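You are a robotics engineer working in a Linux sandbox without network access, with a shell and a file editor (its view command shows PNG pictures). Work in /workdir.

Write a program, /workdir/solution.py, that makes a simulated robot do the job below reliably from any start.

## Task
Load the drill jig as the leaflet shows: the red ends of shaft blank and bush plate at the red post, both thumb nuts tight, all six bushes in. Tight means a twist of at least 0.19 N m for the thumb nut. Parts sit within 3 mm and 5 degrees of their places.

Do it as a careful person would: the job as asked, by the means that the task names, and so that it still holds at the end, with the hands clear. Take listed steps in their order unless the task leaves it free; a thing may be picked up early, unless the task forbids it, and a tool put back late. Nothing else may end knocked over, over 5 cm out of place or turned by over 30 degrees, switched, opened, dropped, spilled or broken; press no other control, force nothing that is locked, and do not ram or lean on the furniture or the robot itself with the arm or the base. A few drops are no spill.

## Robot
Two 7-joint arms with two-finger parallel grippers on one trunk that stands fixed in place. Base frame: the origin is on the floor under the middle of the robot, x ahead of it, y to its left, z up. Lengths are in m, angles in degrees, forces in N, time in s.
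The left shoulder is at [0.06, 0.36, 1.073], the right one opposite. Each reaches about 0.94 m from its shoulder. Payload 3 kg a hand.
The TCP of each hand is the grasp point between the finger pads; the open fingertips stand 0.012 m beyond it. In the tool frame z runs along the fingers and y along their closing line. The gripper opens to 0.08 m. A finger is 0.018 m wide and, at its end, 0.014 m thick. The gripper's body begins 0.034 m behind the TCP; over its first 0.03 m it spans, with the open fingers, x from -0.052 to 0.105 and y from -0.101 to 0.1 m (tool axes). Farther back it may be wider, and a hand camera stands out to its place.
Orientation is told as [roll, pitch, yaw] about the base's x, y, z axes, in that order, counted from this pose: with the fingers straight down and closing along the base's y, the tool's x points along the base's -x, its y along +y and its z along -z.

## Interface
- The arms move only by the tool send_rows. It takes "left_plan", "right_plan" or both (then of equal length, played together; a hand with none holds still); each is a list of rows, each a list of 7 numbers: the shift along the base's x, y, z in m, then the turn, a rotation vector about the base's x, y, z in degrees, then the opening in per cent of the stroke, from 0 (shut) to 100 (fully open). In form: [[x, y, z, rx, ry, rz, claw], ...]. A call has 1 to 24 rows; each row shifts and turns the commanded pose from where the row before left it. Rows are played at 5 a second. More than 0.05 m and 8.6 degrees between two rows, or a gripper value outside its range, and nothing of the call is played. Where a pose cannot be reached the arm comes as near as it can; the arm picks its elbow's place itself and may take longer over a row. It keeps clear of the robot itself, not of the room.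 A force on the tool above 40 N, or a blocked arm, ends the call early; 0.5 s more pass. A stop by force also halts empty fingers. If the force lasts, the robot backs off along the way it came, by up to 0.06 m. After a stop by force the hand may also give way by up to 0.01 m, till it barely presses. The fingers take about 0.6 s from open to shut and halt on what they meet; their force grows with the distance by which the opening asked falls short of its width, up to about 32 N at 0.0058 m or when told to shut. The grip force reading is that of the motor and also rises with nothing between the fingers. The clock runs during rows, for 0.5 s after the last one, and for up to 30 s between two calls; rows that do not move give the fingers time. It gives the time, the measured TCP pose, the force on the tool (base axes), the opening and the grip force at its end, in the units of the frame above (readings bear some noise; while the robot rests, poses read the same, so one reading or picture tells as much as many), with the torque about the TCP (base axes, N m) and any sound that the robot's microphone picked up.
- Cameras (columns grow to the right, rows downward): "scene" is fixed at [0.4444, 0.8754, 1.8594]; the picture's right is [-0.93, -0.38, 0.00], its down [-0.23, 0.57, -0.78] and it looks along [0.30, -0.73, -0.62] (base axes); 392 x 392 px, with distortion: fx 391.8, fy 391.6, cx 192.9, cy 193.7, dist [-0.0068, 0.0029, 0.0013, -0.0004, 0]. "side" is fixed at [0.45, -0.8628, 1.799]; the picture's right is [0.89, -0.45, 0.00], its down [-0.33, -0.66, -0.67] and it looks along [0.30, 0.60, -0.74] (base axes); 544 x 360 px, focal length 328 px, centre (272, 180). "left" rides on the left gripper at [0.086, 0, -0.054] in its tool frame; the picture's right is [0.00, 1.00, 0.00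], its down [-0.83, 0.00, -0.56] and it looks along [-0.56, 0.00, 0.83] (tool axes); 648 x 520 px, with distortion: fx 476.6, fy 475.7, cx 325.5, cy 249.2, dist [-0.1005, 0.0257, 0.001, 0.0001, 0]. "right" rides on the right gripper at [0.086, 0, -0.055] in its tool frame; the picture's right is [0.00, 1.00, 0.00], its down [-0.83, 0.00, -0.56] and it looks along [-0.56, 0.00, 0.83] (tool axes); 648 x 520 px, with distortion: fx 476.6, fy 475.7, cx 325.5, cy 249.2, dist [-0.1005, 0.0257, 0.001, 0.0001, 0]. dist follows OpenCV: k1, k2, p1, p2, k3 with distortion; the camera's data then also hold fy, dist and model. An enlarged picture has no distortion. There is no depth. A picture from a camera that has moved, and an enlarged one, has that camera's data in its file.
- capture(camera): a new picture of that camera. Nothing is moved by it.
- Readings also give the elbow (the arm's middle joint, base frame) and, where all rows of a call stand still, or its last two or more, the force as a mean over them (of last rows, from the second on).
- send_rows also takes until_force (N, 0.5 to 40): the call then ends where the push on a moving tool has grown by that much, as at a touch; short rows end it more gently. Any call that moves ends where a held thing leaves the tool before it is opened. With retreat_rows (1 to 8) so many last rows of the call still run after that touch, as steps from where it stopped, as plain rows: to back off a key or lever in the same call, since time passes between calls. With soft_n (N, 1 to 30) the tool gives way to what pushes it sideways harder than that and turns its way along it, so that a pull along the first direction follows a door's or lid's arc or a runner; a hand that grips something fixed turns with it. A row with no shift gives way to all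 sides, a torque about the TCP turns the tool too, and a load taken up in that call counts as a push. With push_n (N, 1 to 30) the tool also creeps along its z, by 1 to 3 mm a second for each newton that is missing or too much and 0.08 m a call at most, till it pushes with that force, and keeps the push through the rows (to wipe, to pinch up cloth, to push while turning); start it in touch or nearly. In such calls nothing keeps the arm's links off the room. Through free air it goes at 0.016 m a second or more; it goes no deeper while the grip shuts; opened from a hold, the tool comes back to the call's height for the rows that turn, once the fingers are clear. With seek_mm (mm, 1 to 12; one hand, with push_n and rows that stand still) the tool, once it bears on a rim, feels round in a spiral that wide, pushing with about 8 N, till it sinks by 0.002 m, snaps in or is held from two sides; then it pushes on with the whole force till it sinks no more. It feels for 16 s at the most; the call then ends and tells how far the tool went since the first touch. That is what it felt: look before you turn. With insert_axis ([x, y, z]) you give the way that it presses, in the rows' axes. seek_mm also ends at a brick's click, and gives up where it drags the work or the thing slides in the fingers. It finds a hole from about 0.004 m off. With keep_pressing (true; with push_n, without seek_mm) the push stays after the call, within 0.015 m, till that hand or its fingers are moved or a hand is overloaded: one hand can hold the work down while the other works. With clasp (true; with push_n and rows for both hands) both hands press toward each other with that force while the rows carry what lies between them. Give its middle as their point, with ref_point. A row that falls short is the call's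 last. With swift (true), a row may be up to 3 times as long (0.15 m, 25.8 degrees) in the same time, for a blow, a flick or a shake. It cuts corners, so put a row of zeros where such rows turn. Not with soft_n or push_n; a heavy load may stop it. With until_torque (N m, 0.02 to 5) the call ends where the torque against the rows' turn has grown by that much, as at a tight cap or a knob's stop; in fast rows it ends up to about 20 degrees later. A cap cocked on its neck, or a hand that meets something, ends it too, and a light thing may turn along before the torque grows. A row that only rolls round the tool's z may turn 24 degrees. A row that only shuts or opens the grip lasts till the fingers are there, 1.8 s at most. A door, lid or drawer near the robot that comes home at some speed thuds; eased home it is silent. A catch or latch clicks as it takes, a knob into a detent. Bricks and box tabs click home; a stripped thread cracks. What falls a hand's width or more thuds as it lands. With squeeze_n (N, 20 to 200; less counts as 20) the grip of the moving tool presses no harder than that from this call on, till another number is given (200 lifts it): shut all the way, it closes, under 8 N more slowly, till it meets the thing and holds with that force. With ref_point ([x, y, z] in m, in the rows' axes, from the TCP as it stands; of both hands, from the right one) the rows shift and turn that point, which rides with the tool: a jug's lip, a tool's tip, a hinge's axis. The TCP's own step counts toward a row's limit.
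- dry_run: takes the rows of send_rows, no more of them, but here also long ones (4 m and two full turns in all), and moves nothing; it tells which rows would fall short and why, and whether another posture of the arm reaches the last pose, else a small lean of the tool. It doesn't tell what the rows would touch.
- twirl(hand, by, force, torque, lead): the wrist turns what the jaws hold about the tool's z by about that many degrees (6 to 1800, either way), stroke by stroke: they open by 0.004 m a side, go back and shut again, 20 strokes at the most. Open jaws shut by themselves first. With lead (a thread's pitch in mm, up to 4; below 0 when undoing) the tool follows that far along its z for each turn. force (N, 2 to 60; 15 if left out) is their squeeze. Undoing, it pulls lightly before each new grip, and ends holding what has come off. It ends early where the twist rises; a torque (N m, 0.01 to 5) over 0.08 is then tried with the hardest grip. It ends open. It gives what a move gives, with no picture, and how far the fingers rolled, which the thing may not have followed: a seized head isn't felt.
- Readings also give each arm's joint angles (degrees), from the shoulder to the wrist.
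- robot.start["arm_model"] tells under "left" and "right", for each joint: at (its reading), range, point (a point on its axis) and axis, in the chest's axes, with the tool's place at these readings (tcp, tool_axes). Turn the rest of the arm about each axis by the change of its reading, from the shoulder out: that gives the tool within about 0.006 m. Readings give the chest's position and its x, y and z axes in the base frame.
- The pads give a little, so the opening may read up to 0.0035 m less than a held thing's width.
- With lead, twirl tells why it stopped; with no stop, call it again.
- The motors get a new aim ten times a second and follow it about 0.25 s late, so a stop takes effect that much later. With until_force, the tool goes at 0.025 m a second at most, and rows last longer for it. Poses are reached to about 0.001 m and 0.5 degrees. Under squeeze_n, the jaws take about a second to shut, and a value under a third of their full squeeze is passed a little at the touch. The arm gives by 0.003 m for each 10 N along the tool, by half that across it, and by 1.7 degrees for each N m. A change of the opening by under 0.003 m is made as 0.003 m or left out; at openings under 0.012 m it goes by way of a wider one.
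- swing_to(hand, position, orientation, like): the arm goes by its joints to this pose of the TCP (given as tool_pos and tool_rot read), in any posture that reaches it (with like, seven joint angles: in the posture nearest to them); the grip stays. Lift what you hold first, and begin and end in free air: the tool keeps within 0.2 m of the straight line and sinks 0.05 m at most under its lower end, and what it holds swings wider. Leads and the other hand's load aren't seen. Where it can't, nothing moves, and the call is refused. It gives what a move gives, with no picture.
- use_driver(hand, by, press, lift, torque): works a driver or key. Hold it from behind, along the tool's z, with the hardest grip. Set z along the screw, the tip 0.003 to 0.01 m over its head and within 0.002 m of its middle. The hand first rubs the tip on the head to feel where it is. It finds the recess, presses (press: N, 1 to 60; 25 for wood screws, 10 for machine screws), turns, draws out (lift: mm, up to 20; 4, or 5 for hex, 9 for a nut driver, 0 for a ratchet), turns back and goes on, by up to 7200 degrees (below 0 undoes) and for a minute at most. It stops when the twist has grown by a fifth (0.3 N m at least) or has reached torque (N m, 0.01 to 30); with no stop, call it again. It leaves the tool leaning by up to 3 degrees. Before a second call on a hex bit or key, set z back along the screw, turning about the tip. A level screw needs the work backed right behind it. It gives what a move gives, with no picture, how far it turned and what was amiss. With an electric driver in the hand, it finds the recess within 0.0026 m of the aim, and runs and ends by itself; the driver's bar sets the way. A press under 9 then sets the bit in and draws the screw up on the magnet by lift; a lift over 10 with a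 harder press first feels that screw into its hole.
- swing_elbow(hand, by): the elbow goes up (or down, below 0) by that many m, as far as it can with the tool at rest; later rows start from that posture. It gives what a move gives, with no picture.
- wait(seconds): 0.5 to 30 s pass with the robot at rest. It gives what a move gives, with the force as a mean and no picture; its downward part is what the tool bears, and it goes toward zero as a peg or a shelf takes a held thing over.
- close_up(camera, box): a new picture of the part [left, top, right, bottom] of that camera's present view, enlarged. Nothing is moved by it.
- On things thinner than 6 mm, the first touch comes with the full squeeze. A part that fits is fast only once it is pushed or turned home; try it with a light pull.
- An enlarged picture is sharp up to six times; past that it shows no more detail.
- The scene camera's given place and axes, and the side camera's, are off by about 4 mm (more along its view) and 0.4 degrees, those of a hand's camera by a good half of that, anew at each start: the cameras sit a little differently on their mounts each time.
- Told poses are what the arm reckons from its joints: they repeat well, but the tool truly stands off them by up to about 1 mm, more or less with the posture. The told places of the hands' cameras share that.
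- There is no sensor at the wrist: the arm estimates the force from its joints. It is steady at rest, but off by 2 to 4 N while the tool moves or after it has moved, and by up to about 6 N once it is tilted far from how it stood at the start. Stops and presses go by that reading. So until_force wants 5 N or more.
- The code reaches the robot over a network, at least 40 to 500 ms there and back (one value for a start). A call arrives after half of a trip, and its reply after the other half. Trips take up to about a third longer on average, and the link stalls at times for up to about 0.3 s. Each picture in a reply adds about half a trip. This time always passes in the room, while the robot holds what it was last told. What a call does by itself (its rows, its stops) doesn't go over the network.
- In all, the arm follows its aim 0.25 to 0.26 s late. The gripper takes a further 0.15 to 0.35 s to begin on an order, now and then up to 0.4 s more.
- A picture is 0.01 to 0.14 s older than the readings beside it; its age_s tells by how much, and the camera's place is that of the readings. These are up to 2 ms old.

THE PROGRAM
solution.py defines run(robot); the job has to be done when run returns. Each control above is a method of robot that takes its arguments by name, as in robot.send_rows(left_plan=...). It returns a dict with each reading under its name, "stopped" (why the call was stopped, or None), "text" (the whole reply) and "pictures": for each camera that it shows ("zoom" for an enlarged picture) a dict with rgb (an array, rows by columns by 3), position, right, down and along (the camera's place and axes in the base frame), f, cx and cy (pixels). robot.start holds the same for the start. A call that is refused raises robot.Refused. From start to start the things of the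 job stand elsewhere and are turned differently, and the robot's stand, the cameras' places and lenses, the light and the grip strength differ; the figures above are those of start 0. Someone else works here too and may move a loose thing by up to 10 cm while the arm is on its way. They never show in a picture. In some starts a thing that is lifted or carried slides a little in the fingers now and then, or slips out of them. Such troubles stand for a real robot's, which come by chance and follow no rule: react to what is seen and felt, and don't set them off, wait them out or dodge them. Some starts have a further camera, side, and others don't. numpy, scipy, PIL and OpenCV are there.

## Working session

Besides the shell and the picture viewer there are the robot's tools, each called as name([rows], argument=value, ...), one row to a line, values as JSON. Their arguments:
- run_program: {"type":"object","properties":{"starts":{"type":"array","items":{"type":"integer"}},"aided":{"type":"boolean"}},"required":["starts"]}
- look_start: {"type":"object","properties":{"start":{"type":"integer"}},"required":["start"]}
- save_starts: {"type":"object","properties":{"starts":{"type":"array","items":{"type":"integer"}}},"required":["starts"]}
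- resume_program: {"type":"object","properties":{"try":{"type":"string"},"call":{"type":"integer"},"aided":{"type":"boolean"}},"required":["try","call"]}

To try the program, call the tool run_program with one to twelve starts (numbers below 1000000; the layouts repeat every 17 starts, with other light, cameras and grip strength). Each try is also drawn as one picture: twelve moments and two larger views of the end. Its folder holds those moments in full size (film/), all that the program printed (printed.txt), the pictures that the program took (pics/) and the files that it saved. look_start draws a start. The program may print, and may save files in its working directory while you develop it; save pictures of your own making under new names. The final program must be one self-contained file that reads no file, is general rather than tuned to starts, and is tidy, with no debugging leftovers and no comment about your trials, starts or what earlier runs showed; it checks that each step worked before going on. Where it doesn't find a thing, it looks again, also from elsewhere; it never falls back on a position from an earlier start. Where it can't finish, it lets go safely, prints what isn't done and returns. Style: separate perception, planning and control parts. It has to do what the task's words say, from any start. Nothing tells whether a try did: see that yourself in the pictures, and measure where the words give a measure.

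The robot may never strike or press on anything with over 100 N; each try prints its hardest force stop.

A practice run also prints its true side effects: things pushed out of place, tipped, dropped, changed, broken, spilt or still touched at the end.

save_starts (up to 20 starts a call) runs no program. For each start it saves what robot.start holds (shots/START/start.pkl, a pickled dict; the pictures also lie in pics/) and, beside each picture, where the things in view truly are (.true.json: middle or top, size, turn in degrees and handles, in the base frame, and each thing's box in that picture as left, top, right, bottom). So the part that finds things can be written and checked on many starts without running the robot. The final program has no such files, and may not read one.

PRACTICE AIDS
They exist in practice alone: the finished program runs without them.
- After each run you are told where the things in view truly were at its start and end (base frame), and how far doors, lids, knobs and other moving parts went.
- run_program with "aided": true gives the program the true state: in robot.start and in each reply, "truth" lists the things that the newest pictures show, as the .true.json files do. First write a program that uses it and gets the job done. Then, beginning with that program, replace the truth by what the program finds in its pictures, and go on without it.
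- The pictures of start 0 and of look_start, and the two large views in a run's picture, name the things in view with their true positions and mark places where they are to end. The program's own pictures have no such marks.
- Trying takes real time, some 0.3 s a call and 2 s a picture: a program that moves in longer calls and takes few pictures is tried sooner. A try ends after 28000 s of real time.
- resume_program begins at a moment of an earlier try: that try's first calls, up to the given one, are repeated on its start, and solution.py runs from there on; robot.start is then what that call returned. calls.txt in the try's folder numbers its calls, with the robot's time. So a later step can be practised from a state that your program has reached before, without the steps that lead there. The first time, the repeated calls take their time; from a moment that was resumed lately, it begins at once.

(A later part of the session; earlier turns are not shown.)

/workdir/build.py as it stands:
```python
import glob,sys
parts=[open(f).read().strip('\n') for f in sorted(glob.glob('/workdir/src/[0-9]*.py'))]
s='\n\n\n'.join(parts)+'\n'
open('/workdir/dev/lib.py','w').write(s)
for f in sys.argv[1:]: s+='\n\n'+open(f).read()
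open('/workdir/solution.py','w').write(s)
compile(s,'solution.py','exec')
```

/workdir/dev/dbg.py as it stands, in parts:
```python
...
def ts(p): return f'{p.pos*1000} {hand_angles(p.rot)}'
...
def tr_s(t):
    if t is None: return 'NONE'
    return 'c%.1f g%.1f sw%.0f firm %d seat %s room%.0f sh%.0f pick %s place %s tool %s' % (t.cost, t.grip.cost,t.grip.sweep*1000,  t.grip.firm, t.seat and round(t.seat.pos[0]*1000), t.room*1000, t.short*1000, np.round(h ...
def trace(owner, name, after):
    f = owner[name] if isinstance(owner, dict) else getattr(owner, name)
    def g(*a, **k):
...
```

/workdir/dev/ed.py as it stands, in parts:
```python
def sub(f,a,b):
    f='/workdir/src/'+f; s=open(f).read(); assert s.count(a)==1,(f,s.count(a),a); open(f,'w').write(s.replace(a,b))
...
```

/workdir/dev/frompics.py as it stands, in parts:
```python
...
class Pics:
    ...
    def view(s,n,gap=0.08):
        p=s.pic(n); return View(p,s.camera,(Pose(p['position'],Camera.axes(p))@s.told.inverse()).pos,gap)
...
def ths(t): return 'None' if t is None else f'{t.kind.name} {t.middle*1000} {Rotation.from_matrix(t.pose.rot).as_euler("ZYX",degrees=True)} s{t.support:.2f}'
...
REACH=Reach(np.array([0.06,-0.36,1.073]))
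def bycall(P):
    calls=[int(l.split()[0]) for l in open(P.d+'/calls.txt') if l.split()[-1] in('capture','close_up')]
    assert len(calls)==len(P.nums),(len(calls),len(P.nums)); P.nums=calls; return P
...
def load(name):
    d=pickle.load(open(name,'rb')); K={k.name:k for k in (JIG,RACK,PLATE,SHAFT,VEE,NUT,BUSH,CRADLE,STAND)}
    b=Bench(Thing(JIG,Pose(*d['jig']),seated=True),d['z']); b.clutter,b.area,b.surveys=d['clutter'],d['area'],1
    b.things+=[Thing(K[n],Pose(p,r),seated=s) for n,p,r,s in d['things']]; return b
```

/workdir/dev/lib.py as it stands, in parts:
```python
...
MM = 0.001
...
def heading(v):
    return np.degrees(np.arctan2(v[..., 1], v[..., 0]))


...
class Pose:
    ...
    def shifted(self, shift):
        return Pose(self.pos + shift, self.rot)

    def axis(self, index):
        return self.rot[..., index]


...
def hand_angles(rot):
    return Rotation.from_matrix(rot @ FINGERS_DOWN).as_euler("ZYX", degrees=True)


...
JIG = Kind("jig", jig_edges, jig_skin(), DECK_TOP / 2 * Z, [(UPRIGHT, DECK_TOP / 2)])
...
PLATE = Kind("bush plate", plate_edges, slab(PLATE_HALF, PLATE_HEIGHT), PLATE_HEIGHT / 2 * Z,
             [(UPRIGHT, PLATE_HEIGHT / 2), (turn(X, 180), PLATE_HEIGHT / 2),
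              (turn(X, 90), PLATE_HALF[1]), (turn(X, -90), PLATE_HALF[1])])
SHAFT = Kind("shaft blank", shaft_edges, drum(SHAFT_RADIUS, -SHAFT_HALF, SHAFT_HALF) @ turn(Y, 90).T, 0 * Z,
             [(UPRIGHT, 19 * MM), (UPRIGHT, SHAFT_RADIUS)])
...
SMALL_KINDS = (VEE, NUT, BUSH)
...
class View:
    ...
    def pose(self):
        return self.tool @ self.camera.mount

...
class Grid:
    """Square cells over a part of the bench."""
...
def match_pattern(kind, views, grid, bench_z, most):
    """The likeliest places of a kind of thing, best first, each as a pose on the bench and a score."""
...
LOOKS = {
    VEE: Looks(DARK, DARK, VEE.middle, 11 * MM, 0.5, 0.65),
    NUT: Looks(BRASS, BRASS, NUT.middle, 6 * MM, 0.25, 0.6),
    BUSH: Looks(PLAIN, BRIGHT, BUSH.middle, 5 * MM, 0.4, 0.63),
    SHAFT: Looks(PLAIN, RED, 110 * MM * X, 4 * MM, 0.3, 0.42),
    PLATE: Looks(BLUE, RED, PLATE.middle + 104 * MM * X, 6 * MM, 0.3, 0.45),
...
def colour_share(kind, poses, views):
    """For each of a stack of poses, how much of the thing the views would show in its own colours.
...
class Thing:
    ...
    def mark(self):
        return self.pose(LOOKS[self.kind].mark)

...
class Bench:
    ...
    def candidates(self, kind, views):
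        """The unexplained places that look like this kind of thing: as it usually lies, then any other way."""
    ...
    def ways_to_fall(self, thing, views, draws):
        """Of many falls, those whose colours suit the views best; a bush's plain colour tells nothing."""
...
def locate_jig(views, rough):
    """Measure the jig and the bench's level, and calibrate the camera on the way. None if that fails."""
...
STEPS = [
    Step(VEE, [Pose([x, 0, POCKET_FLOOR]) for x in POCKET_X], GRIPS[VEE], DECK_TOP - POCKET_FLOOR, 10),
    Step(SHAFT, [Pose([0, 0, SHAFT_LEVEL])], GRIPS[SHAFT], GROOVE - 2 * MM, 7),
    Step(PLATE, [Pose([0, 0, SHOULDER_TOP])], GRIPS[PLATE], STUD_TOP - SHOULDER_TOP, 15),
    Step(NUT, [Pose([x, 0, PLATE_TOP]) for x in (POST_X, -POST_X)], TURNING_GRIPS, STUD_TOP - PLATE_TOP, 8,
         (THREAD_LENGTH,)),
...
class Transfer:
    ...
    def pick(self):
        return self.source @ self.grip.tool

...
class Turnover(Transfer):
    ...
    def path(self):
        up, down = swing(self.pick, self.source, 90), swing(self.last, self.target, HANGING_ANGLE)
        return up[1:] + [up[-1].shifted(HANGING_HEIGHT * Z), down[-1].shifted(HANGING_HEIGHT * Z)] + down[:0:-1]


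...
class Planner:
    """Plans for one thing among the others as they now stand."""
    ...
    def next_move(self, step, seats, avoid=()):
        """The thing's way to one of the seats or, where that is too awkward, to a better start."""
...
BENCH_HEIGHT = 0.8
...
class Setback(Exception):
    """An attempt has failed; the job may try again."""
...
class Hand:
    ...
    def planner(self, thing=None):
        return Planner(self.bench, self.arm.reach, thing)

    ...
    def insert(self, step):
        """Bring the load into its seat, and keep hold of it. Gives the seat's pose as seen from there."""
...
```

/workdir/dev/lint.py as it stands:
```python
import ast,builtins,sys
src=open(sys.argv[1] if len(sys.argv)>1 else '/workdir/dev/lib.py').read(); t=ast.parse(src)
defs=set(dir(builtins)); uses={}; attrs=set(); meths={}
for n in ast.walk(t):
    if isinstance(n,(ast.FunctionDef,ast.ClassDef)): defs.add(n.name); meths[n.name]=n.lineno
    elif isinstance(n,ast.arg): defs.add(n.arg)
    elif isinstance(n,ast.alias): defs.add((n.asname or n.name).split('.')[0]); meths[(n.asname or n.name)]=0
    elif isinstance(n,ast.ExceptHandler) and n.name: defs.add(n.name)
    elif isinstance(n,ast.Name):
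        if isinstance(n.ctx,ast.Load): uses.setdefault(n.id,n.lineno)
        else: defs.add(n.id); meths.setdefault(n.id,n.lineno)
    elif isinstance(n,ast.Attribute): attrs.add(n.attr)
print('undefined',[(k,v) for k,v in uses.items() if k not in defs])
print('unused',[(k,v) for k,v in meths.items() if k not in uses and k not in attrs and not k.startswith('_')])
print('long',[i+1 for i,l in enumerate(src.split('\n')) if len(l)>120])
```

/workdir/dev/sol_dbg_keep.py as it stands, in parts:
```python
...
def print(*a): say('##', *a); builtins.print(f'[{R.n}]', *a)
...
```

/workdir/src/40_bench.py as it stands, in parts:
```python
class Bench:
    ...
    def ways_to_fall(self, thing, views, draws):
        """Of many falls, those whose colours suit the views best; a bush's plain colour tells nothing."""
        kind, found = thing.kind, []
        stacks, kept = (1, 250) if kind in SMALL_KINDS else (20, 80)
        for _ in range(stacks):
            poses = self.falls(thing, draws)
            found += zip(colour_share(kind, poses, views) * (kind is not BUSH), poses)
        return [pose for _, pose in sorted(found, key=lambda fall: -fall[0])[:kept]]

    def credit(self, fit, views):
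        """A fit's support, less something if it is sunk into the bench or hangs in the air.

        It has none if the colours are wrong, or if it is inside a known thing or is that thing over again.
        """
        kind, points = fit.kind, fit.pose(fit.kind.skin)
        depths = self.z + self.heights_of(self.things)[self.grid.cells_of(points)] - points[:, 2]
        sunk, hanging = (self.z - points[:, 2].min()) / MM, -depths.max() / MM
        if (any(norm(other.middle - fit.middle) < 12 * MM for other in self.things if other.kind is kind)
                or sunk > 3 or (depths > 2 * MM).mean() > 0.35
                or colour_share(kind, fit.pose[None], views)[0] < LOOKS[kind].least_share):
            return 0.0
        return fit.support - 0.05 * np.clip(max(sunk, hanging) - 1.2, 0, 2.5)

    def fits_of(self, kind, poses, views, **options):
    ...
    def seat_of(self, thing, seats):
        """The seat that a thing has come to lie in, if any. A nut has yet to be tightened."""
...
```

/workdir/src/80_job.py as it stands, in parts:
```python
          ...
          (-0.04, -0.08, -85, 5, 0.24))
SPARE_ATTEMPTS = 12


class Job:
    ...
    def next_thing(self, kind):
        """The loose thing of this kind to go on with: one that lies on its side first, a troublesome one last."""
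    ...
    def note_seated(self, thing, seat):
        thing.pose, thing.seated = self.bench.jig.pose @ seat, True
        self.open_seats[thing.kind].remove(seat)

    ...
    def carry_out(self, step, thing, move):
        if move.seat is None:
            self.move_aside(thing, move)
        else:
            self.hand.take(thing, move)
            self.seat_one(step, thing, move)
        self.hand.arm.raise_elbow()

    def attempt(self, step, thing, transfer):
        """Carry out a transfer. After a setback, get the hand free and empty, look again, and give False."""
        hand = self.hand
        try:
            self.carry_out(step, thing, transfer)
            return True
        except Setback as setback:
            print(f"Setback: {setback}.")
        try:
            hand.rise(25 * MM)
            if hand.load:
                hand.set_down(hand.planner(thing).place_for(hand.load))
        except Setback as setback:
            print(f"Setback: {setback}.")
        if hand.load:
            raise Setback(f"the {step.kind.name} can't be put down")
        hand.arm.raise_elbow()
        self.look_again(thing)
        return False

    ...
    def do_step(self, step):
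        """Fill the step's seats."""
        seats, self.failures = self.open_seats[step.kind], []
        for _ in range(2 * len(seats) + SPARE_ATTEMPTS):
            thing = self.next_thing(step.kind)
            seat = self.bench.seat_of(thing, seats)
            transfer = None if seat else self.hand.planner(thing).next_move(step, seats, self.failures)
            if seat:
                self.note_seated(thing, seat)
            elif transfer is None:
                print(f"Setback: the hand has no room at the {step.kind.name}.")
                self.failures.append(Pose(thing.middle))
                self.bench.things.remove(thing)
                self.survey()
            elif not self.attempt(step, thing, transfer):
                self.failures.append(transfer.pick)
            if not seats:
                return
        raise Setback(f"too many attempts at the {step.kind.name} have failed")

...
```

```bash
cd /workdir && sed -n 1,248p src/10_shapes.py
```

```text
# ======================================================================================
# Shapes of the things
#
# Each thing has its origin in the middle of its underside (the shaft: on its axis), z up,
# and, if it has a red end, x toward that end.
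# ======================================================================================

POST_X = 134 * MM
POCKET_X = (53.7 * MM, -61.7 * MM)
POCKET_FLOOR, DECK_TOP, SHOULDER_TOP, STUD_TOP = 10 * MM, 16 * MM, 43 * MM, 68 * MM
SHAFT_LEVEL, PLATE_TOP = 38.1 * MM, 55 * MM
THREAD_LENGTH, THREAD_PITCH = 8 * MM, 1.25 * MM
PLATE_HALF, PLATE_HEIGHT = (149 * MM, 16 * MM), 12 * MM
BUSH_HOLE_X = tuple(x * MM for x in (-75, -48, -21, 6, 33, 72))
VEE_HALF, VEE_HEIGHT, GROOVE = (15 * MM, 18 * MM), 30 * MM, 9 * MM
SHAFT_HALF, SHAFT_RADIUS = 125 * MM, 5 * MM
NUT_RADIUS, NUT_HEIGHT, HUB_RADIUS, HUB_HEIGHT = 13 * MM, 14 * MM, 8 * MM, 4 * MM
HEAD_RADIUS, SHANK_RADIUS, SHANK_LENGTH, BUSH_HEIGHT = 8 * MM, 4.4 * MM, 10 * MM, 20 * MM
RACK_HALF, RACK_HEIGHT = (52 * MM, 34 * MM), 15 * MM
RACK_HOLES = [(x * MM, y * MM) for x in (-36, 0, 36) for y in (-18, 18)]


def line(a, b, step=2.5 * MM):
    """Points along a straight edge, clear of its corners, with their directions."""
    a, b = np.asarray(a, float), np.asarray(b, float)
    count = max(2, int(norm(b - a) / step))
    share = 0.06 + 0.88 * (np.arange(count) + 0.5) / count
    return a + share[:, None] * (b - a), np.tile(unit(b - a), (count, 1))


def frame(x0, x1, y0, y1, z, step=2.5 * MM):
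    corners = [(x0, y0, z), (x1, y0, z), (x1, y1, z), (x0, y1, z)]
    return [line(corners[i - 1], corners[i], step) for i in range(4)]


def circle(centre, radius, count=16, toward=None):
    """Points round a circle about z; with toward, only the part that faces that place."""
    angle = np.arange(count) * 2 * np.pi / count
    out = np.stack([np.cos(angle), np.sin(angle), 0 * angle], axis=1)
    if toward is not None:
        out = out[out @ (toward - centre) > radius]
    return np.asarray(centre) + radius * out, np.cross(Z, out)


def flanks(x, radius, z0, z1, eye, step=2 * MM):
    """The two outline edges of an upright cylinder at (x, 0), as seen from eye."""
    to_eye = (eye - x * X) * [1, 1, 0]
    near = radius / max(norm(to_eye), 1e-9)
    if near > 0.7:
        return []
    ahead, aside = unit(to_eye), np.cross(Z, unit(to_eye)) * math.sqrt(1 - near ** 2)
    feet = [x * X + radius * (near * ahead + side * aside) for side in (1, -1)]
    return [line(foot + z0 * Z, foot + z1 * Z, step) for foot in feet]


def prism(profile, half_length, eye, step=2 * MM):
    """The edges that eye sees of a body drawn out along x from an anticlockwise (y, z) profile."""
    corners = np.array([(0, y, z) for y, z in profile])
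    sides = np.roll(corners, -1, axis=0) - corners
    facing = np.einsum("ij,ij->i", np.cross(sides, X), eye - corners) > 0
    edges = []
    for i, corner in enumerate(corners):
        outer = np.cross(sides[i - 1], sides[i])[0] > 0
        if (facing[i - 1] or facing[i]) if outer else (facing[i - 1] and facing[i]):
            edges.append(line(corner - half_length * X, corner + half_length * X, step))
        for end in (1, -1):
            if facing[i] or end * eye[0] > half_length:
                start = corner + end * half_length * X
                edges.append(line(start, start + sides[i], step))
    return edges


def post_edges(eye):
    edges = []
    for x in (POST_X, -POST_X):
        edges += flanks(x, 8 * MM, DECK_TOP + 2 * MM, SHOULDER_TOP - 2 * MM, eye)
        edges += flanks(x, 4 * MM, SHOULDER_TOP + 2 * MM, STUD_TOP - 2 * MM, eye)
        edges.append(circle((x, 0, STUD_TOP - 0.4 * MM), 3 * MM, 12))
    return edges


def jig_edges(eye):
    edges = post_edges(eye) + frame(112 * MM, 145 * MM, -27 * MM, -11 * MM, DECK_TOP, 4 * MM)
    for x in POCKET_X:
        edges += frame(x - 15.5 * MM, x + 15.5 * MM, -18.5 * MM, 18.5 * MM, DECK_TOP - 1 * MM, 4 * MM)
    for x in (151 * MM, -151 * MM):
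        edges += [circle((x, y, 12 * MM), 4.2 * MM, 8) for y in (26 * MM, -26 * MM)]
    return edges


def plate_edges(eye):
    (x, y), from_above = PLATE_HALF, eye[2] > PLATE_HEIGHT / 2
    z = PLATE_HEIGHT * from_above
    edges = frame(-x, x, -y, y, z, 8 * MM)
    edges += [line((band, -y, z), (band, y, z), 4 * MM) for band in (92 * MM, 116 * MM) if from_above]
    edges += [circle((hole, 0, z), 4.55 * MM, 14) for hole in BUSH_HOLE_X]
    return edges + [circle((hole, 0, z), 4.15 * MM, 14) for hole in (POST_X, -POST_X)]


def vee_edges(eye):
    (x, y), z = VEE_HALF, VEE_HEIGHT
    profile = [(-y, 0), (y, 0), (y, z), (GROOVE, z), (0, z - GROOVE), (-GROOVE, z), (-y, z)]
    return prism(profile, x, eye)


def shaft_edges(eye):
    along_x = turn(Y, 90)
    eye = along_x.T @ eye
    edges = flanks(0, SHAFT_RADIUS, -112 * MM, 94 * MM, eye, 4 * MM)
    edges += flanks(0, 4 * MM, 96 * MM, SHAFT_HALF, eye)
    edges += [circle(95 * MM * Z, 4.5 * MM, 24, eye)]
    edges += [circle(end * SHAFT_HALF * Z, 3.6 * MM, 24, eye) for end in (1, -1)]
    return [(points @ along_x.T, ways @ along_x.T) for points, ways in edges]


def rack_edges(eye):
    (x, y), z = RACK_HALF, RACK_HEIGHT
    return frame(-x, x, -y, y, z, 5 * MM) + [circle((*hole, z), 5.1 * MM, 10) for hole in RACK_HOLES]


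def face_edges(z, radii, side, eye):
    """Circles on a round thing's end face, which looks up (side 1) or down (side -1)."""
    if side * (eye[2] - z) < 0.1 * norm(eye):
        return [circle(z * Z, radii[0], 32, eye)]
    return [circle(z * Z, radius, max(12, round(4 * radius / MM))) for radius in radii]


def nut_edges(eye):
    edges = flanks(0, NUT_RADIUS, HUB_HEIGHT + 1 * MM, NUT_HEIGHT - 1 * MM, eye, 1.3 * MM)
    rise = (eye[2] - HUB_HEIGHT) / max(norm(eye[:2]), 1e-6)
    if rise > -0.8:
        edges += face_edges(NUT_HEIGHT, (12 * MM, 4.7 * MM), 1, eye)
    if rise < 0.3:
        edges += flanks(0, HUB_RADIUS, 0.5 * MM, HUB_HEIGHT - 1 * MM, eye, 0.8 * MM)
        edges += face_edges(0, (7.6 * MM, 4.7 * MM), -1, eye) + face_edges(HUB_HEIGHT, (12 * MM,), -1, eye)
    return edges


def bush_edges(eye):
    edges = flanks(0, HEAD_RADIUS, SHANK_LENGTH + 1 * MM, BUSH_HEIGHT - 1 * MM, eye, 1 * MM)
    rise = (eye[2] - SHANK_LENGTH) / max(norm(eye[:2]), 1e-6)
    if rise > 1.2:
        edges += [circle(BUSH_HEIGHT * Z, 7.35 * MM, 28), circle(18.4 * MM * Z, 1.45 * MM, 20)]
    else:
        edges += face_edges(BUSH_HEIGHT, (7.3 * MM, 3 * MM), 1, eye)
    bare = SHANK_LENGTH - 1 * MM - max(rise, 0) * 6.7 * MM
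    if bare > 3 * MM:
        edges += flanks(0, SHANK_RADIUS, 1 * MM, bare, eye, 1 * MM)
    if rise < 1.2:
        edges += face_edges(0, (3.55 * MM, 1.45 * MM), -1, eye) + face_edges(SHANK_LENGTH, (7.4 * MM,), -1, eye)
    return edges


def spread(low, high, step):
    return np.linspace(low, high, math.ceil((high - low) / step) + 1)


def block(low, high, step=1.4 * MM):
    """Points on the faces of a box."""
    points = np.stack(np.meshgrid(*map(spread, low, high, [step] * 3)), axis=-1).reshape(-1, 3)
    return points[np.any((points == low) | (points == high), axis=1)]


def disc(radius, inner=0.0, step=1.4 * MM):
    rings = [circle(0 * Z, r, max(1, math.ceil(2 * np.pi * r / step)))[0] for r in spread(inner, radius, step)]
    return np.vstack(rings)


def drum(radius, z0, z1, step=1.4 * MM):
    """Points on the faces of an upright cylinder."""
    face, rim = disc(radius, 0, step), disc(radius, radius, step)
    return np.vstack([face + z0 * Z, face + z1 * Z] + [rim + z * Z for z in spread(z0, z1, step)])


def slab(half, height):
    return block((-half[0], -half[1], 0), (*half, height))


def jig_skin():
    post = np.vstack([drum(8 * MM, DECK_TOP, SHOULDER_TOP), drum(4 * MM, SHOULDER_TOP, STUD_TOP)])
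    base, deck = slab((155 * MM, 33 * MM), 12.5 * MM), slab((147 * MM, 30 * MM), DECK_TOP)
    return np.vstack([base, deck, post + POST_X * X, post - POST_X * X])


def vee_skin():
    points = slab(VEE_HALF, VEE_HEIGHT)
    points[:, 2] = np.minimum(points[:, 2], VEE_HEIGHT - GROOVE + np.abs(points[:, 1]))
    return points


def blocks(*boxes_mm, step=1.4 * MM):
    return np.vstack([block(*np.array(box) * MM, step) for box in boxes_mm])


@dataclass(eq=False)
class Kind:
    """What is known of a kind of thing.

    rests lists the ways it can lie on the bench, the usual one first: each as its axes and the
    height of its middle. spins are the turns about its own z that leave it as it was. Let go with
    its axes at one of the slants, it tips over to the next way to lie.
    """
    name: str
    edges: object
    skin: np.ndarray
    middle: np.ndarray
    rests: list
    spins: tuple = (0,)
    slants: tuple = ()

    @cached_property
    def size(self):
        """How far it reaches from its middle along any of its axes."""
        return np.abs(self.skin - self.middle).max()

    @cached_property
    def ways_to_let_go(self):
        return self.rests + [(rot, ((self.middle - self.skin) @ rot[2]).max()) for rot in self.slants]


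UPRIGHT, HEAD_DOWN, ANY_SPIN = np.eye(3), turn(Y, 180), tuple(range(0, 360, 10))
JIG = Kind("jig", jig_edges, jig_skin(), DECK_TOP / 2 * Z, [(UPRIGHT, DECK_TOP / 2)])
RACK = Kind("rack", rack_edges, slab(RACK_HALF, RACK_HEIGHT), RACK_HEIGHT / 2 * Z,
            [(UPRIGHT, RACK_HEIGHT / 2)], (0, 180))
PLATE = Kind("bush plate", plate_edges, slab(PLATE_HALF, PLATE_HEIGHT), PLATE_HEIGHT / 2 * Z,
             [(UPRIGHT, PLATE_HEIGHT / 2), (turn(X, 180), PLATE_HEIGHT / 2),
              (turn(X, 90), PLATE_HALF[1]), (turn(X, -90), PLATE_HALF[1])])
SHAFT = Kind("shaft blank", shaft_edges, drum(SHAFT_RADIUS, -SHAFT_HALF, SHAFT_HALF) @ turn(Y, 90).T, 0 * Z,
             [(UPRIGHT, 19 * MM), (UPRIGHT, SHAFT_RADIUS)])
VEE = Kind("vee block", vee_edges, vee_skin(), VEE_HEIGHT / 2 * Z,
           [(UPRIGHT, VEE_HEIGHT / 2), (turn(X, 90), VEE_HALF[1]), (turn(Y, 90), VEE_HALF[0]),
            (HEAD_DOWN, VEE_HEIGHT / 2)], (0, 180), (turn(X, 15), turn(Y, 15), turn(X, 105)))
NUT = Kind("thumb nut", nut_edges,
           np.vstack([drum(HUB_RADIUS, 0, HUB_HEIGHT), drum(NUT_RADIUS, HUB_HEIGHT, NUT_HEIGHT)]),
           NUT_HEIGHT / 2 * Z,
           [(UPRIGHT, NUT_HEIGHT / 2), (turn(Y, 90), NUT_RADIUS), (HEAD_DOWN, NUT_HEIGHT / 2)], ANY_SPIN,
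           (turn(Y, 21), turn(Y, 104)))
BUSH = Kind("drill bush", bush_edges,
            np.vstack([drum(SHANK_RADIUS, 0, SHANK_LENGTH), drum(HEAD_RADIUS, SHANK_LENGTH, BUSH_HEIGHT)]),
            BUSH_HEIGHT / 2 * Z,
            [(UPRIGHT, BUSH_HEIGHT / 2), (turn(Y, 90), HEAD_RADIUS), (turn(Y, 69), 7.4 * MM),
             (HEAD_DOWN, BUSH_HEIGHT / 2)], ANY_SPIN, (turn(Y, 111),))
CRADLE = Kind("cradle", None, blocks(((-76, -14, 0), (76, 14, 7)), ((63, -14, 7), (76, 14, 22)),
                                     ((-76, -14, 7), (-63, 14, 22))), 0 * Z, [])
STAND = Kind("roller stand", None, blocks(((-19, -111, 23), (170, 111, 23)), ((17, -90, 64), (75, 90, 64)),
                                          ((45, -115, 100), (170, -85, 100)), ((88, -115, 100), (170, 70, 100))),
             0 * Z, [])
SMALL_KINDS = (VEE, NUT, BUSH)
```

```bash
cd /workdir/dev && cat > t72.py <<'E'
from frompics import *
S=sys.argv[1]; P=bycall(Pics('/workdir/runs/035_start'+S)); a,b=int(sys.argv[2]),int(sys.argv[3])
grid = Grid((0.3, -0.7), (1.0, 0.2), 3 * MM)
rough=match_pattern(JIG,[P.view(P.nums[1])],grid,BENCH_HEIGHT,1)[0][0]
locate_jig(P.views(6,39),rough)
bench=load('b%s.pkl'%S); bench.things=[t for t in bench.things if t.kind is not PLATE]
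views=P.views(a,b)
for kind in (PLATE,SHAFT):
  t0=time.time(); cs=list(bench.candidates(kind,views)); print(kind.name,len(cs),'%.0f'%(time.time()-t0))
  for c in cs:
    t0=time.time(); draws=np.random.default_rng(0)
    ps=bench.ways_to_fall(c,views,draws); sh=[colour_share(kind,p[None],views)[0] for p in (ps[0],ps[10],ps[-1])]
    print(c.mark*1000,'%.2f'%c.support,np.round(np.array(sh)*100),'up %.1f'%ps[0].rot[2,2],'%.1f'%(time.time()-t0))
E
python3 t72.py 71 213 242
```

```text
bush plate 30 13
[790.9 -41.2 806.5] nan [61. 60. 56.] up -0.4 1.8
[ 596.3 -386.   806.3] 0.93 [87. 82. 66.] up 0.4 1.7
[ 602.4 -499.1  806.5] nan [0. 0. 0.] up 0.9 1.5
[ 792.7 -271.3  806.5] nan [12. 11. 10.] up 0.2 1.7
[795.7  -9.5 806.5] nan [68. 65. 62.] up 0.3 1.8
[581.5 -67.4 806.5] nan [4. 1. 0.] up 0.4 1.9
[544.9  80.8 808.5] nan [9. 8. 5.] up 0.1 1.6
[ 828.9 -333.2  868.5] nan [5. 3. 2.] up 0.7 1.6
[ 778.9 -321.2  883.5] nan [7. 4. 3.] up -0.4 1.7
[ 882.9 -327.2  823.5] nan [1. 1. 1.] up 0.9 1.5
[ 784.9 -511.2  883.5] nan [4. 3. 2.] up 0.8 1.5
[ 650.9 -413.2  826.5] nan [27. 23. 17.] up 0.2 1.8
[ 648.9 -401.2  826.5] nan [22. 19. 15.] up 0.2 1.7
[640.9 168.8 832.5] nan [12.  8.  6.] up -0.6 1.5
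[640.9 158.8 826.5] nan [12.  8.  5.] up 0.2 1.4
[ 666.9 -397.2  853.5] nan [19. 15. 11.] up 0.5 1.6
[ 764.9 -363.2  877.5] nan [4. 3. 2.] up -0.2 1.5
[558.9  86.8 883.5] nan [8. 7. 5.] up -0.1 1.5
[540.9 108.8 808.5] nan [4. 4. 2.] up 0.1 1.5
[ 784.9 -411.2  883.5] nan [4. 3. 2.] up -0.5 1.5
[ 638.9 -429.2  883.5] nan [19. 15.  8.] up -0.3 1.6
[ 496.9 -481.2  814.5] nan [5. 3. 2.] up 0.2 1.4
[ 784.9 -381.2  865.5] nan [4. 2. 2.] up 0.1 1.6
[ 648.9 -375.2  859.5] nan [15. 12.  9.] up 0.4 1.7
[562.9  76.8 826.5] nan [10.  8.  6.] up 0.2 1.5
[530.9  70.8 871.5] nan [4. 4. 3.] up 0.7 1.5
[542.9 134.8 805.5] nan [4. 3. 2.] up 1.0 1.6
[610.9 136.8 874.5] nan [9. 6. 4.] up 0.5 1.7
[544.9 150.8 805.5] nan [4. 4. 2.] up 0.9 1.6
[580.9  80.8 847.5] nan [10.  8.  6.] up -0.2 1.8
shaft blank 30 12
[ 894.3 -321.9  819.5] nan [65. 61. 50.] up 0.9 1.4
[ 646.9 -411.2  819.5] nan [74. 66. 57.] up 1.0 1.7
[ 784.9 -239.2  819.5] nan [69. 63. 55.] up 1.0 1.8
[ 790.7 -279.   819.5] nan [83. 81. 69.] up 1.0 1.8
[541.2  77.4 819.5] nan [40. 37. 33.] up 1.0 1.7
[796.5  -2.4 819.5] nan [41. 39. 38.] up 1.0 1.7
[ 834.9 -329.2  865.5] nan [44. 40. 26.] up 1.0 1.5
[ 814.9 -343.2  880.5] nan [39. 34. 21.] up 1.0 1.6
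[ 780.9 -321.2  883.5] nan [51. 37. 25.] up 1.0 1.7
[544.9  82.8 808.5] nan [38. 36. 33.] up 1.0 1.6
[ 876.9 -323.2  829.5] nan [64. 50. 36.] up 0.9 1.4
[ 498.9 -481.2  817.5] nan [24. 18. 12.] up 1.0 1.4
[540.9 104.8 805.5] nan [29. 27. 19.] up 1.0 1.6
[ 784.9 -511.2  883.5] nan [39. 26. 18.] up 0.9 1.5
[540.9 118.8 805.5] nan [34. 32. 28.] up 1.0 1.4
[638.9 168.8 835.5] nan [31. 25. 20.] up 1.0 1.5
[ 782.9 -411.2  883.5] nan [22. 20. 16.] up 0.9 1.6
[542.9 136.8 805.5] nan [39. 36. 29.] up 1.0 1.5
[642.9 158.8 820.5] nan [29. 27. 21.] up 1.0 1.5
[638.9 154.8 832.5] nan [28. 24. 20.] up 1.0 1.5
[544.9 150.8 805.5] nan [40. 36. 28.] up 1.0 1.4
[ 848.9 -313.2  808.5] nan [66. 57. 43.] up 0.9 1.4
[ 648.9 -417.2  823.5] nan [71. 67. 55.] up 1.0 1.5
[566.9  74.8 829.5] nan [22. 17. 13.] up 1.0 1.5
[558.9  86.8 883.5] nan [37. 28. 22.] up 1.0 1.4
[552.9 180.8 805.5] nan [44. 37. 23.] up 1.0 1.3
[508.9   6.8 814.5] nan [16. 12.  7.] up 1.0 1.6
[ 646.9 -399.2  823.5] nan [67. 61. 52.] up 1.0 1.8
[ 838.9 -309.2  814.5] nan [73. 63. 50.] up 1.0 1.5
[528.9  68.8 886.5] nan [33. 25. 20.] up 0.9 1.7
```

```bash
cd /workdir/dev && cat > /tmp/e.py <<'E'
import sys; sys.path.insert(0,'/workdir/dev')
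from ed import *
sub('/workdir/src/40_bench.py','''        stacks, kept = (1, 250) if kind in SMALL_KINDS else (20, 80)
''','''        stacks, kept, least = (1, 250, 0) if kind in SMALL_KINDS else (20, 80, LOOKS[kind].least_share)
''')
sub('/workdir/src/40_bench.py','''        return [pose for _, pose in sorted(found, key=lambda fall: -fall[0])[:kept]]
''','''        return [pose for share, pose in sorted(found, key=lambda fall: -fall[0])[:kept] if share >= least]
''')
sub('/workdir/src/40_bench.py','''        """A fit's support, less something if it is sunk into the bench or hangs in the air.
''','''        """A fit's support, less something if it is sunk into the bench, hangs in the air or hides its mark.
''')
sub('/workdir/src/40_bench.py','''        return fit.support - 0.05 * np.clip(max(sunk, hanging) - 1.2, 0, 2.5)
''','''        unmarked = kind is PLATE and fit.pose.rot[2, 2] < 0.5
        return fit.support - 0.05 * np.clip(max(sunk, hanging) - 1.2, 0, 2.5) - 0.12 * unmarked
''')
sub('/workdir/src/80_job.py','''        seats, self.failures = self.open_seats[step.kind], []
        for _ in range(2 * len(seats) + SPARE_ATTEMPTS):
            thing = self.next_thing(step.kind)
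            seat = self.bench.seat_of(thing, seats)
            transfer = None if seat else self.hand.planner(thing).next_move(step, seats, self.failures)
            if seat:
                self.note_seated(thing, seat)
            elif transfer is None:
''','''        seats, self.failures, stuck = self.open_seats[step.kind], [], 0
        for _ in range(2 * len(seats) + SPARE_ATTEMPTS):
            thing = self.next_thing(step.kind)
            seat = self.bench.seat_of(thing, seats)
            move = None if seat else self.hand.planner(thing).next_move(step, seats, self.failures)
            stuck = 0 if seat or move else stuck + 1
            if seat:
                self.note_seated(thing, seat)
            elif stuck > SURVEYS_FOR_ROOM:
                raise Setback(f"the {step.kind.name} lies where the hand can't get at it")
            elif stuck:
''')
sub('/workdir/src/80_job.py','''            elif not self.attempt(step, thing, transfer):
                self.failures.append(transfer.pick)
''','''            elif not self.attempt(step, thing, move):
                self.failures.append(move.pick)
''')
sub('/workdir/src/80_job.py','SPARE_ATTEMPTS = 12\n','SPARE_ATTEMPTS, SURVEYS_FOR_ROOM = 12, 4\n')
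sub('/workdir/src/80_job.py','''    def attempt(self, step, thing, transfer):
        """Carry out a transfer. After''','''    def attempt(self, step, thing, move):
        """Carry out a move. After''')
sub('/workdir/src/80_job.py','self.carry_out(step, thing, transfer)','self.carry_out(step, thing, move)')
sub('/workdir/dev/dbg.py','''    if t is None: return 'NONE'
''','''    if t is None: return 'NONE'
    if isinstance(t, Slide): return f'SLIDE {ts(t.pick)} way {t.way}'
    if isinstance(t, Turnover): return f'TURNOVER c{t.cost:.1f} pick {ts(t.pick)} last {ts(t.last)} target {ps(t.target)}'
''')
E
python3 /tmp/e.py; cat ed.py; cd .. && python3 build.py && cd dev && cat > t73.py <<'E'
from frompics import *
def trs(t):
    if t is None or t is False: return 'NONE'
    if isinstance(t, Slide): return f'SLIDE {t.pick.pos*1000} {hand_angles(t.pick.rot)} way {t.way}'
    return f'{type(t).__name__} c{t.cost:.1f} pick {t.pick.pos*1000} {hand_angles(t.pick.rot)} target {t.target(PLATE.middle)*1000} up {t.target.rot[2,2]:.1f} hd {heading(t.target.axis(0)):.0f} seat {t.seat is not None}'
if __name__=='__main__':
  for S in sys.argv[1:]:
    bench=load('b%s.pkl'%S); t=[t for t in bench.things if t.kind is PLATE][0]; print(ths(t), bench.jig.pose.pos*1000)
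    for i in range(4):
        t0=time.time(); pl=Planner(bench,REACH,t); m=pl.next_move(STEPS[2],STEPS[2].seats); print(trs(m),'%.0fs'%(time.time()-t0))
        if i==0: print([(round(c,1),np.round(l.pos[:2]*1000)) for c,l in pl.lanes][:12])
        if not m or m.seat: break
        t.pose = t.pose.shifted(15*MM*m.way) if isinstance(m,Slide) else m.target
E
python3 t73.py 71 73
```

```text
def sub(f,a,b):
    f='/workdir/src/'+f; s=open(f).read(); assert s.count(a)==1,(f,s.count(a),a); open(f,'w').write(s.replace(a,b))
def between(f,a,b,new):
    f='/workdir/src/'+f; s=open(f).read(); assert s.count(a)==1,(f,s.count(a),a); i=s.index(a); j=s.index(b,i+1) if b else len(s); open(f,'w').write(s[:i]+new+s[j:])
bush plate [ 591.3 -282.1  806.3] [ -87.3    0.  -180. ] snan [ 670.9 -281.2  800.5]
Transfer c1.8 pick [ 591.3 -282.1  817.3] [92.7  0.   0. ] target [ 586.9 -371.2  806.5] up -1.0 hd -90 seat False 0s
[(0.0, array([ 587., -291.])), (0.0, array([ 587., -307.])), (0.0, array([ 587., -323.])), (0.0, array([ 587., -339.])), (0.0, array([ 587., -355.])), (0.0, array([ 587., -371.])), (0.0, array([ 587., -387.])), (0.0, array([ 587., -403.])), (0.0, array([ 587., -419.])), (0.0, array([ 587., -435.])), (0.0, array([ 591., -451.])), (np.float64(1.0), array([ 597., -279.]))]
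Turnover c0.5 pick [ 586.9 -501.2  817.5] [-90.  30.  -0.] target [ 586.9 -403.2  806.5] up 1.0 hd -90 seat False 0s
Transfer c4.9 pick [ 586.9 -379.2  815. ] [90.  0.  0.] target [ 670.9 -281.2  849.5] up 1.0 hd -90 seat True 0s
bush plate [ 561.1 -292.6  804.7] [-92.8   0.    0. ] snan [ 620.8 -280.8  798.8]
SLIDE [ 561.1 -292.6  822.7] [-2.8  0.   0. ] way [-1.  0. -0.] 0s
[(0.0, array([ 537., -305.])), (0.0, array([ 537., -321.])), (0.0, array([ 537., -337.])), (0.0, array([ 537., -353.])), (0.0, array([ 537., -369.])), (0.0, array([ 537., -385.])), (0.0, array([ 537., -401.])), (0.0, array([ 537., -417.])), (0.0, array([ 537., -433.])), (0.0, array([ 541., -289.])), (0.0, array([ 539., -449.])), (np.float64(2.0), array([ 551., -277.]))]
Transfer c3.0 pick [ 546.1 -291.8  815.7] [87.2  0.   0. ] target [ 620.8 -280.8  847.8] up 1.0 hd -90 seat True 0sTraceback (most recent call last):
  File "/tmp/e.py", line 3, in <module>
    sub('/workdir/src/40_bench.py','''        stacks, kept = (1, 250) if kind in SMALL_KINDS else (20, 80)
    ~~~^^^^^^^^^^^^^^^^^^^^^^^^^^^^^^^^^^^^^^^^^^^^^^^^^^^^^^^^^^^^^^^^^^^^^^^^^^^^^^^^^^^^^^^^^^^^^^^^^^^
    ''','''        stacks, kept, least = (1, 250, 0) if kind in SMALL_KINDS else (20, 80, LOOKS[kind].least_share)
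    ^^^^^^^^^^^^^^^^^^^^^^^^^^^^^^^^^^^^^^^^^^^^^^^^^^^^^^^^^^^^^^^^^^^^^^^^^^^^^^^^^^^^^^^^^^^^^^^^^^^^^^^^^^^^^^
    ''')
    ^^^^
  File "/workdir/dev/ed.py", line 2, in sub
    f='/workdir/src/'+f; s=open(f).read(); assert s.count(a)==1,(f,s.count(a),a); open(f,'w').write(s.replace(a,b))
                           ~~~~^^^
FileNotFoundError: [Errno 2] No such file or directory: '/workdir/src//workdir/src/40_bench.py'
```

```bash
cd /workdir && sed -i "s#'/workdir/src/#'#; s#'/workdir/dev/dbg.py'#'../dev/dbg.py'#" /tmp/e.py && python3 /tmp/e.py && python3 build.py && python3 dev/lint.py; cat dev/x1.py | head -60; sed -n 205,222p runs/035_start71/calls.txt; cat runs/035_start71/printed.txt | head -5;  cat runs/035_start73/printed.txt | head -5
```

```text
undefined []
unused []
long []
np.set_printoptions(precision=1,suppress=True)
def run(robot):
    arm=Arm(robot,'right'); arm.rise_clear(); 
    def T(cam='right'):
        d=robot.capture(camera=cam); return [(np.array(t['centre'])*1000,t['yaw'],t['tilt']) for t in d.get('truth',[]) if t['name']=='bush plate']
    arm.opening=0.042
    arm.move(Pose([0.55,-0.292,0.95],hand_rot(90))); t=T(); print(t)
    c=t[0][0]/1000; u=turn(Z,t[0][1])@X; u=u if u[1]<0 else -u; yaw=heading(u)+180
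    L=0.149+0.135
    def tool(foot,way,ang,tilt,lift=0):
        rot=hand_rot(yaw,tilt); a=math.radians(ang)
        p=foot+L*(math.cos(a)*way+math.sin(a)*Z)+(0.007*math.cos(a)+lift)*Z
        return Pose(p-rot@[0,0,0.0025],rot)
    foot=np.array([*(c+0.149*u)[:2],0.8])
    rot=hand_rot(yaw,42); pick=Pose(foot-L*u+0.0165*Z-0.005*u,rot)
    arm.move(pick.shifted(0.08*Z)); arm.move(pick.shifted(0.02*Z)); print(arm.feel_down(pick,8.0),arm.pose.pos*1000); arm.set_gap(0.0); print('gap',arm.gap,arm.grip_force)
    arm.play([STILL]*3,squeeze_n=20); print('gap',arm.gap,arm.grip_force,T())
    def go(poses):
        rows=[];at=arm.aim
        for p in poses: rows.append([*(p.pos-at.pos),*turn_vector(p.rot@at.rot.T)]); at=p
        ok=arm.play(rows+[STILL]); arm.aim=poses[-1]; print(ok,arm.pose.pos*1000,hand_angles(arm.pose.rot),'gap %.1f'%(arm.gap*1000),T())
    off=pick.pos-tool(foot,-u,0,42).pos
    for a0 in (0,30,60):
        go([tool(foot,-u,a,42-a/90*22).shifted(off) for a in np.arange(a0+2.5,a0+31,2.5)])
    arm.move(arm.aim.shifted(0.03*Z)); print(T(),T('scene'))
    top=arm.aim; pad=top([0,0,0.007])
    for tilt in (10,0,-10,-20):
        r=hand_rot(yaw,tilt); arm.move(Pose(pad-r@[0,0,0.007],r)); print(tilt,T())
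    foot2=foot-u*(0.298-0.045)
    arm.move(tool(foot2,u,90,-20,0.04),speed=0.1); print(T())
    arm.move(tool(foot2,u,90,-20,0.008),speed=0.05); print(T())
    for a0 in (90,60,30):
        go([tool(foot2,u,a,-20*a/90,0.012*(1-a/90)) for a in np.arange(a0-2.5,max(a0-31,1),-2.5)])
    print(arm.feel_down(arm.aim.shifted(-0.025*Z),6.0,0.012),arm.pose.pos*1000)
    arm.play([STILL]*3,squeeze_n=200); arm.set_gap(0.038); arm.move(arm.aim.shifted(0.1*Z)); print(T(), 'meant',(foot2+0.149*u)*1000)
205 661.7 s send_rows
206 661.9 s capture
207 663.7 s send_rows
208 665.5 s send_rows
209 668.0 s send_rows
210 669.9 s send_rows
211 671.1 s swing_elbow
212 675.5 s send_rows
213 675.6 s capture
214 679.6 s send_rows
215 679.7 s capture
216 683.5 s send_rows
217 683.7 s capture
218 686.5 s send_rows
219 686.6 s capture
220 688.8 s send_rows
221 689.9 s send_rows
222 690.1 s capture
Setback: the bush plate slipped out of the fingers.
Setback: the hand has no room at the bush plate.
Setback: the hand has no room at the bush plate.
Setback: the hand has no room at the bush plate.
Setback: the hand has no room at the bush plate.
Setback: the vee block slipped out of the fingers.
Setback: the bush plate slipped out of the fingers.
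Setback: the hand has no room at the bush plate.
Setback: the hand has no room at the bush plate.
Setback: the hand has no room at the bush plate.
```

```bash
cd /workdir && cat dev/smoke.py | head -30; python3 build.py dev/dbg.py
```

```text
"""smoke.py RUN START [until]: replay a recording against the present solution.py"""
import sys,types
from replay import *
M=types.ModuleType('sol'); sys.modules['sol']=M; exec(open('/workdir/solution.py').read(),M.__dict__)
M.say=lambda *a: print(f'[{M.R.n}]',*a,flush=True)
try: M.run(Replay(rundir(sys.argv[1],sys.argv[2]),int(sys.argv[3]) if len(sys.argv)>3 else 10**9),save=False)
except End as e: print(e)
```

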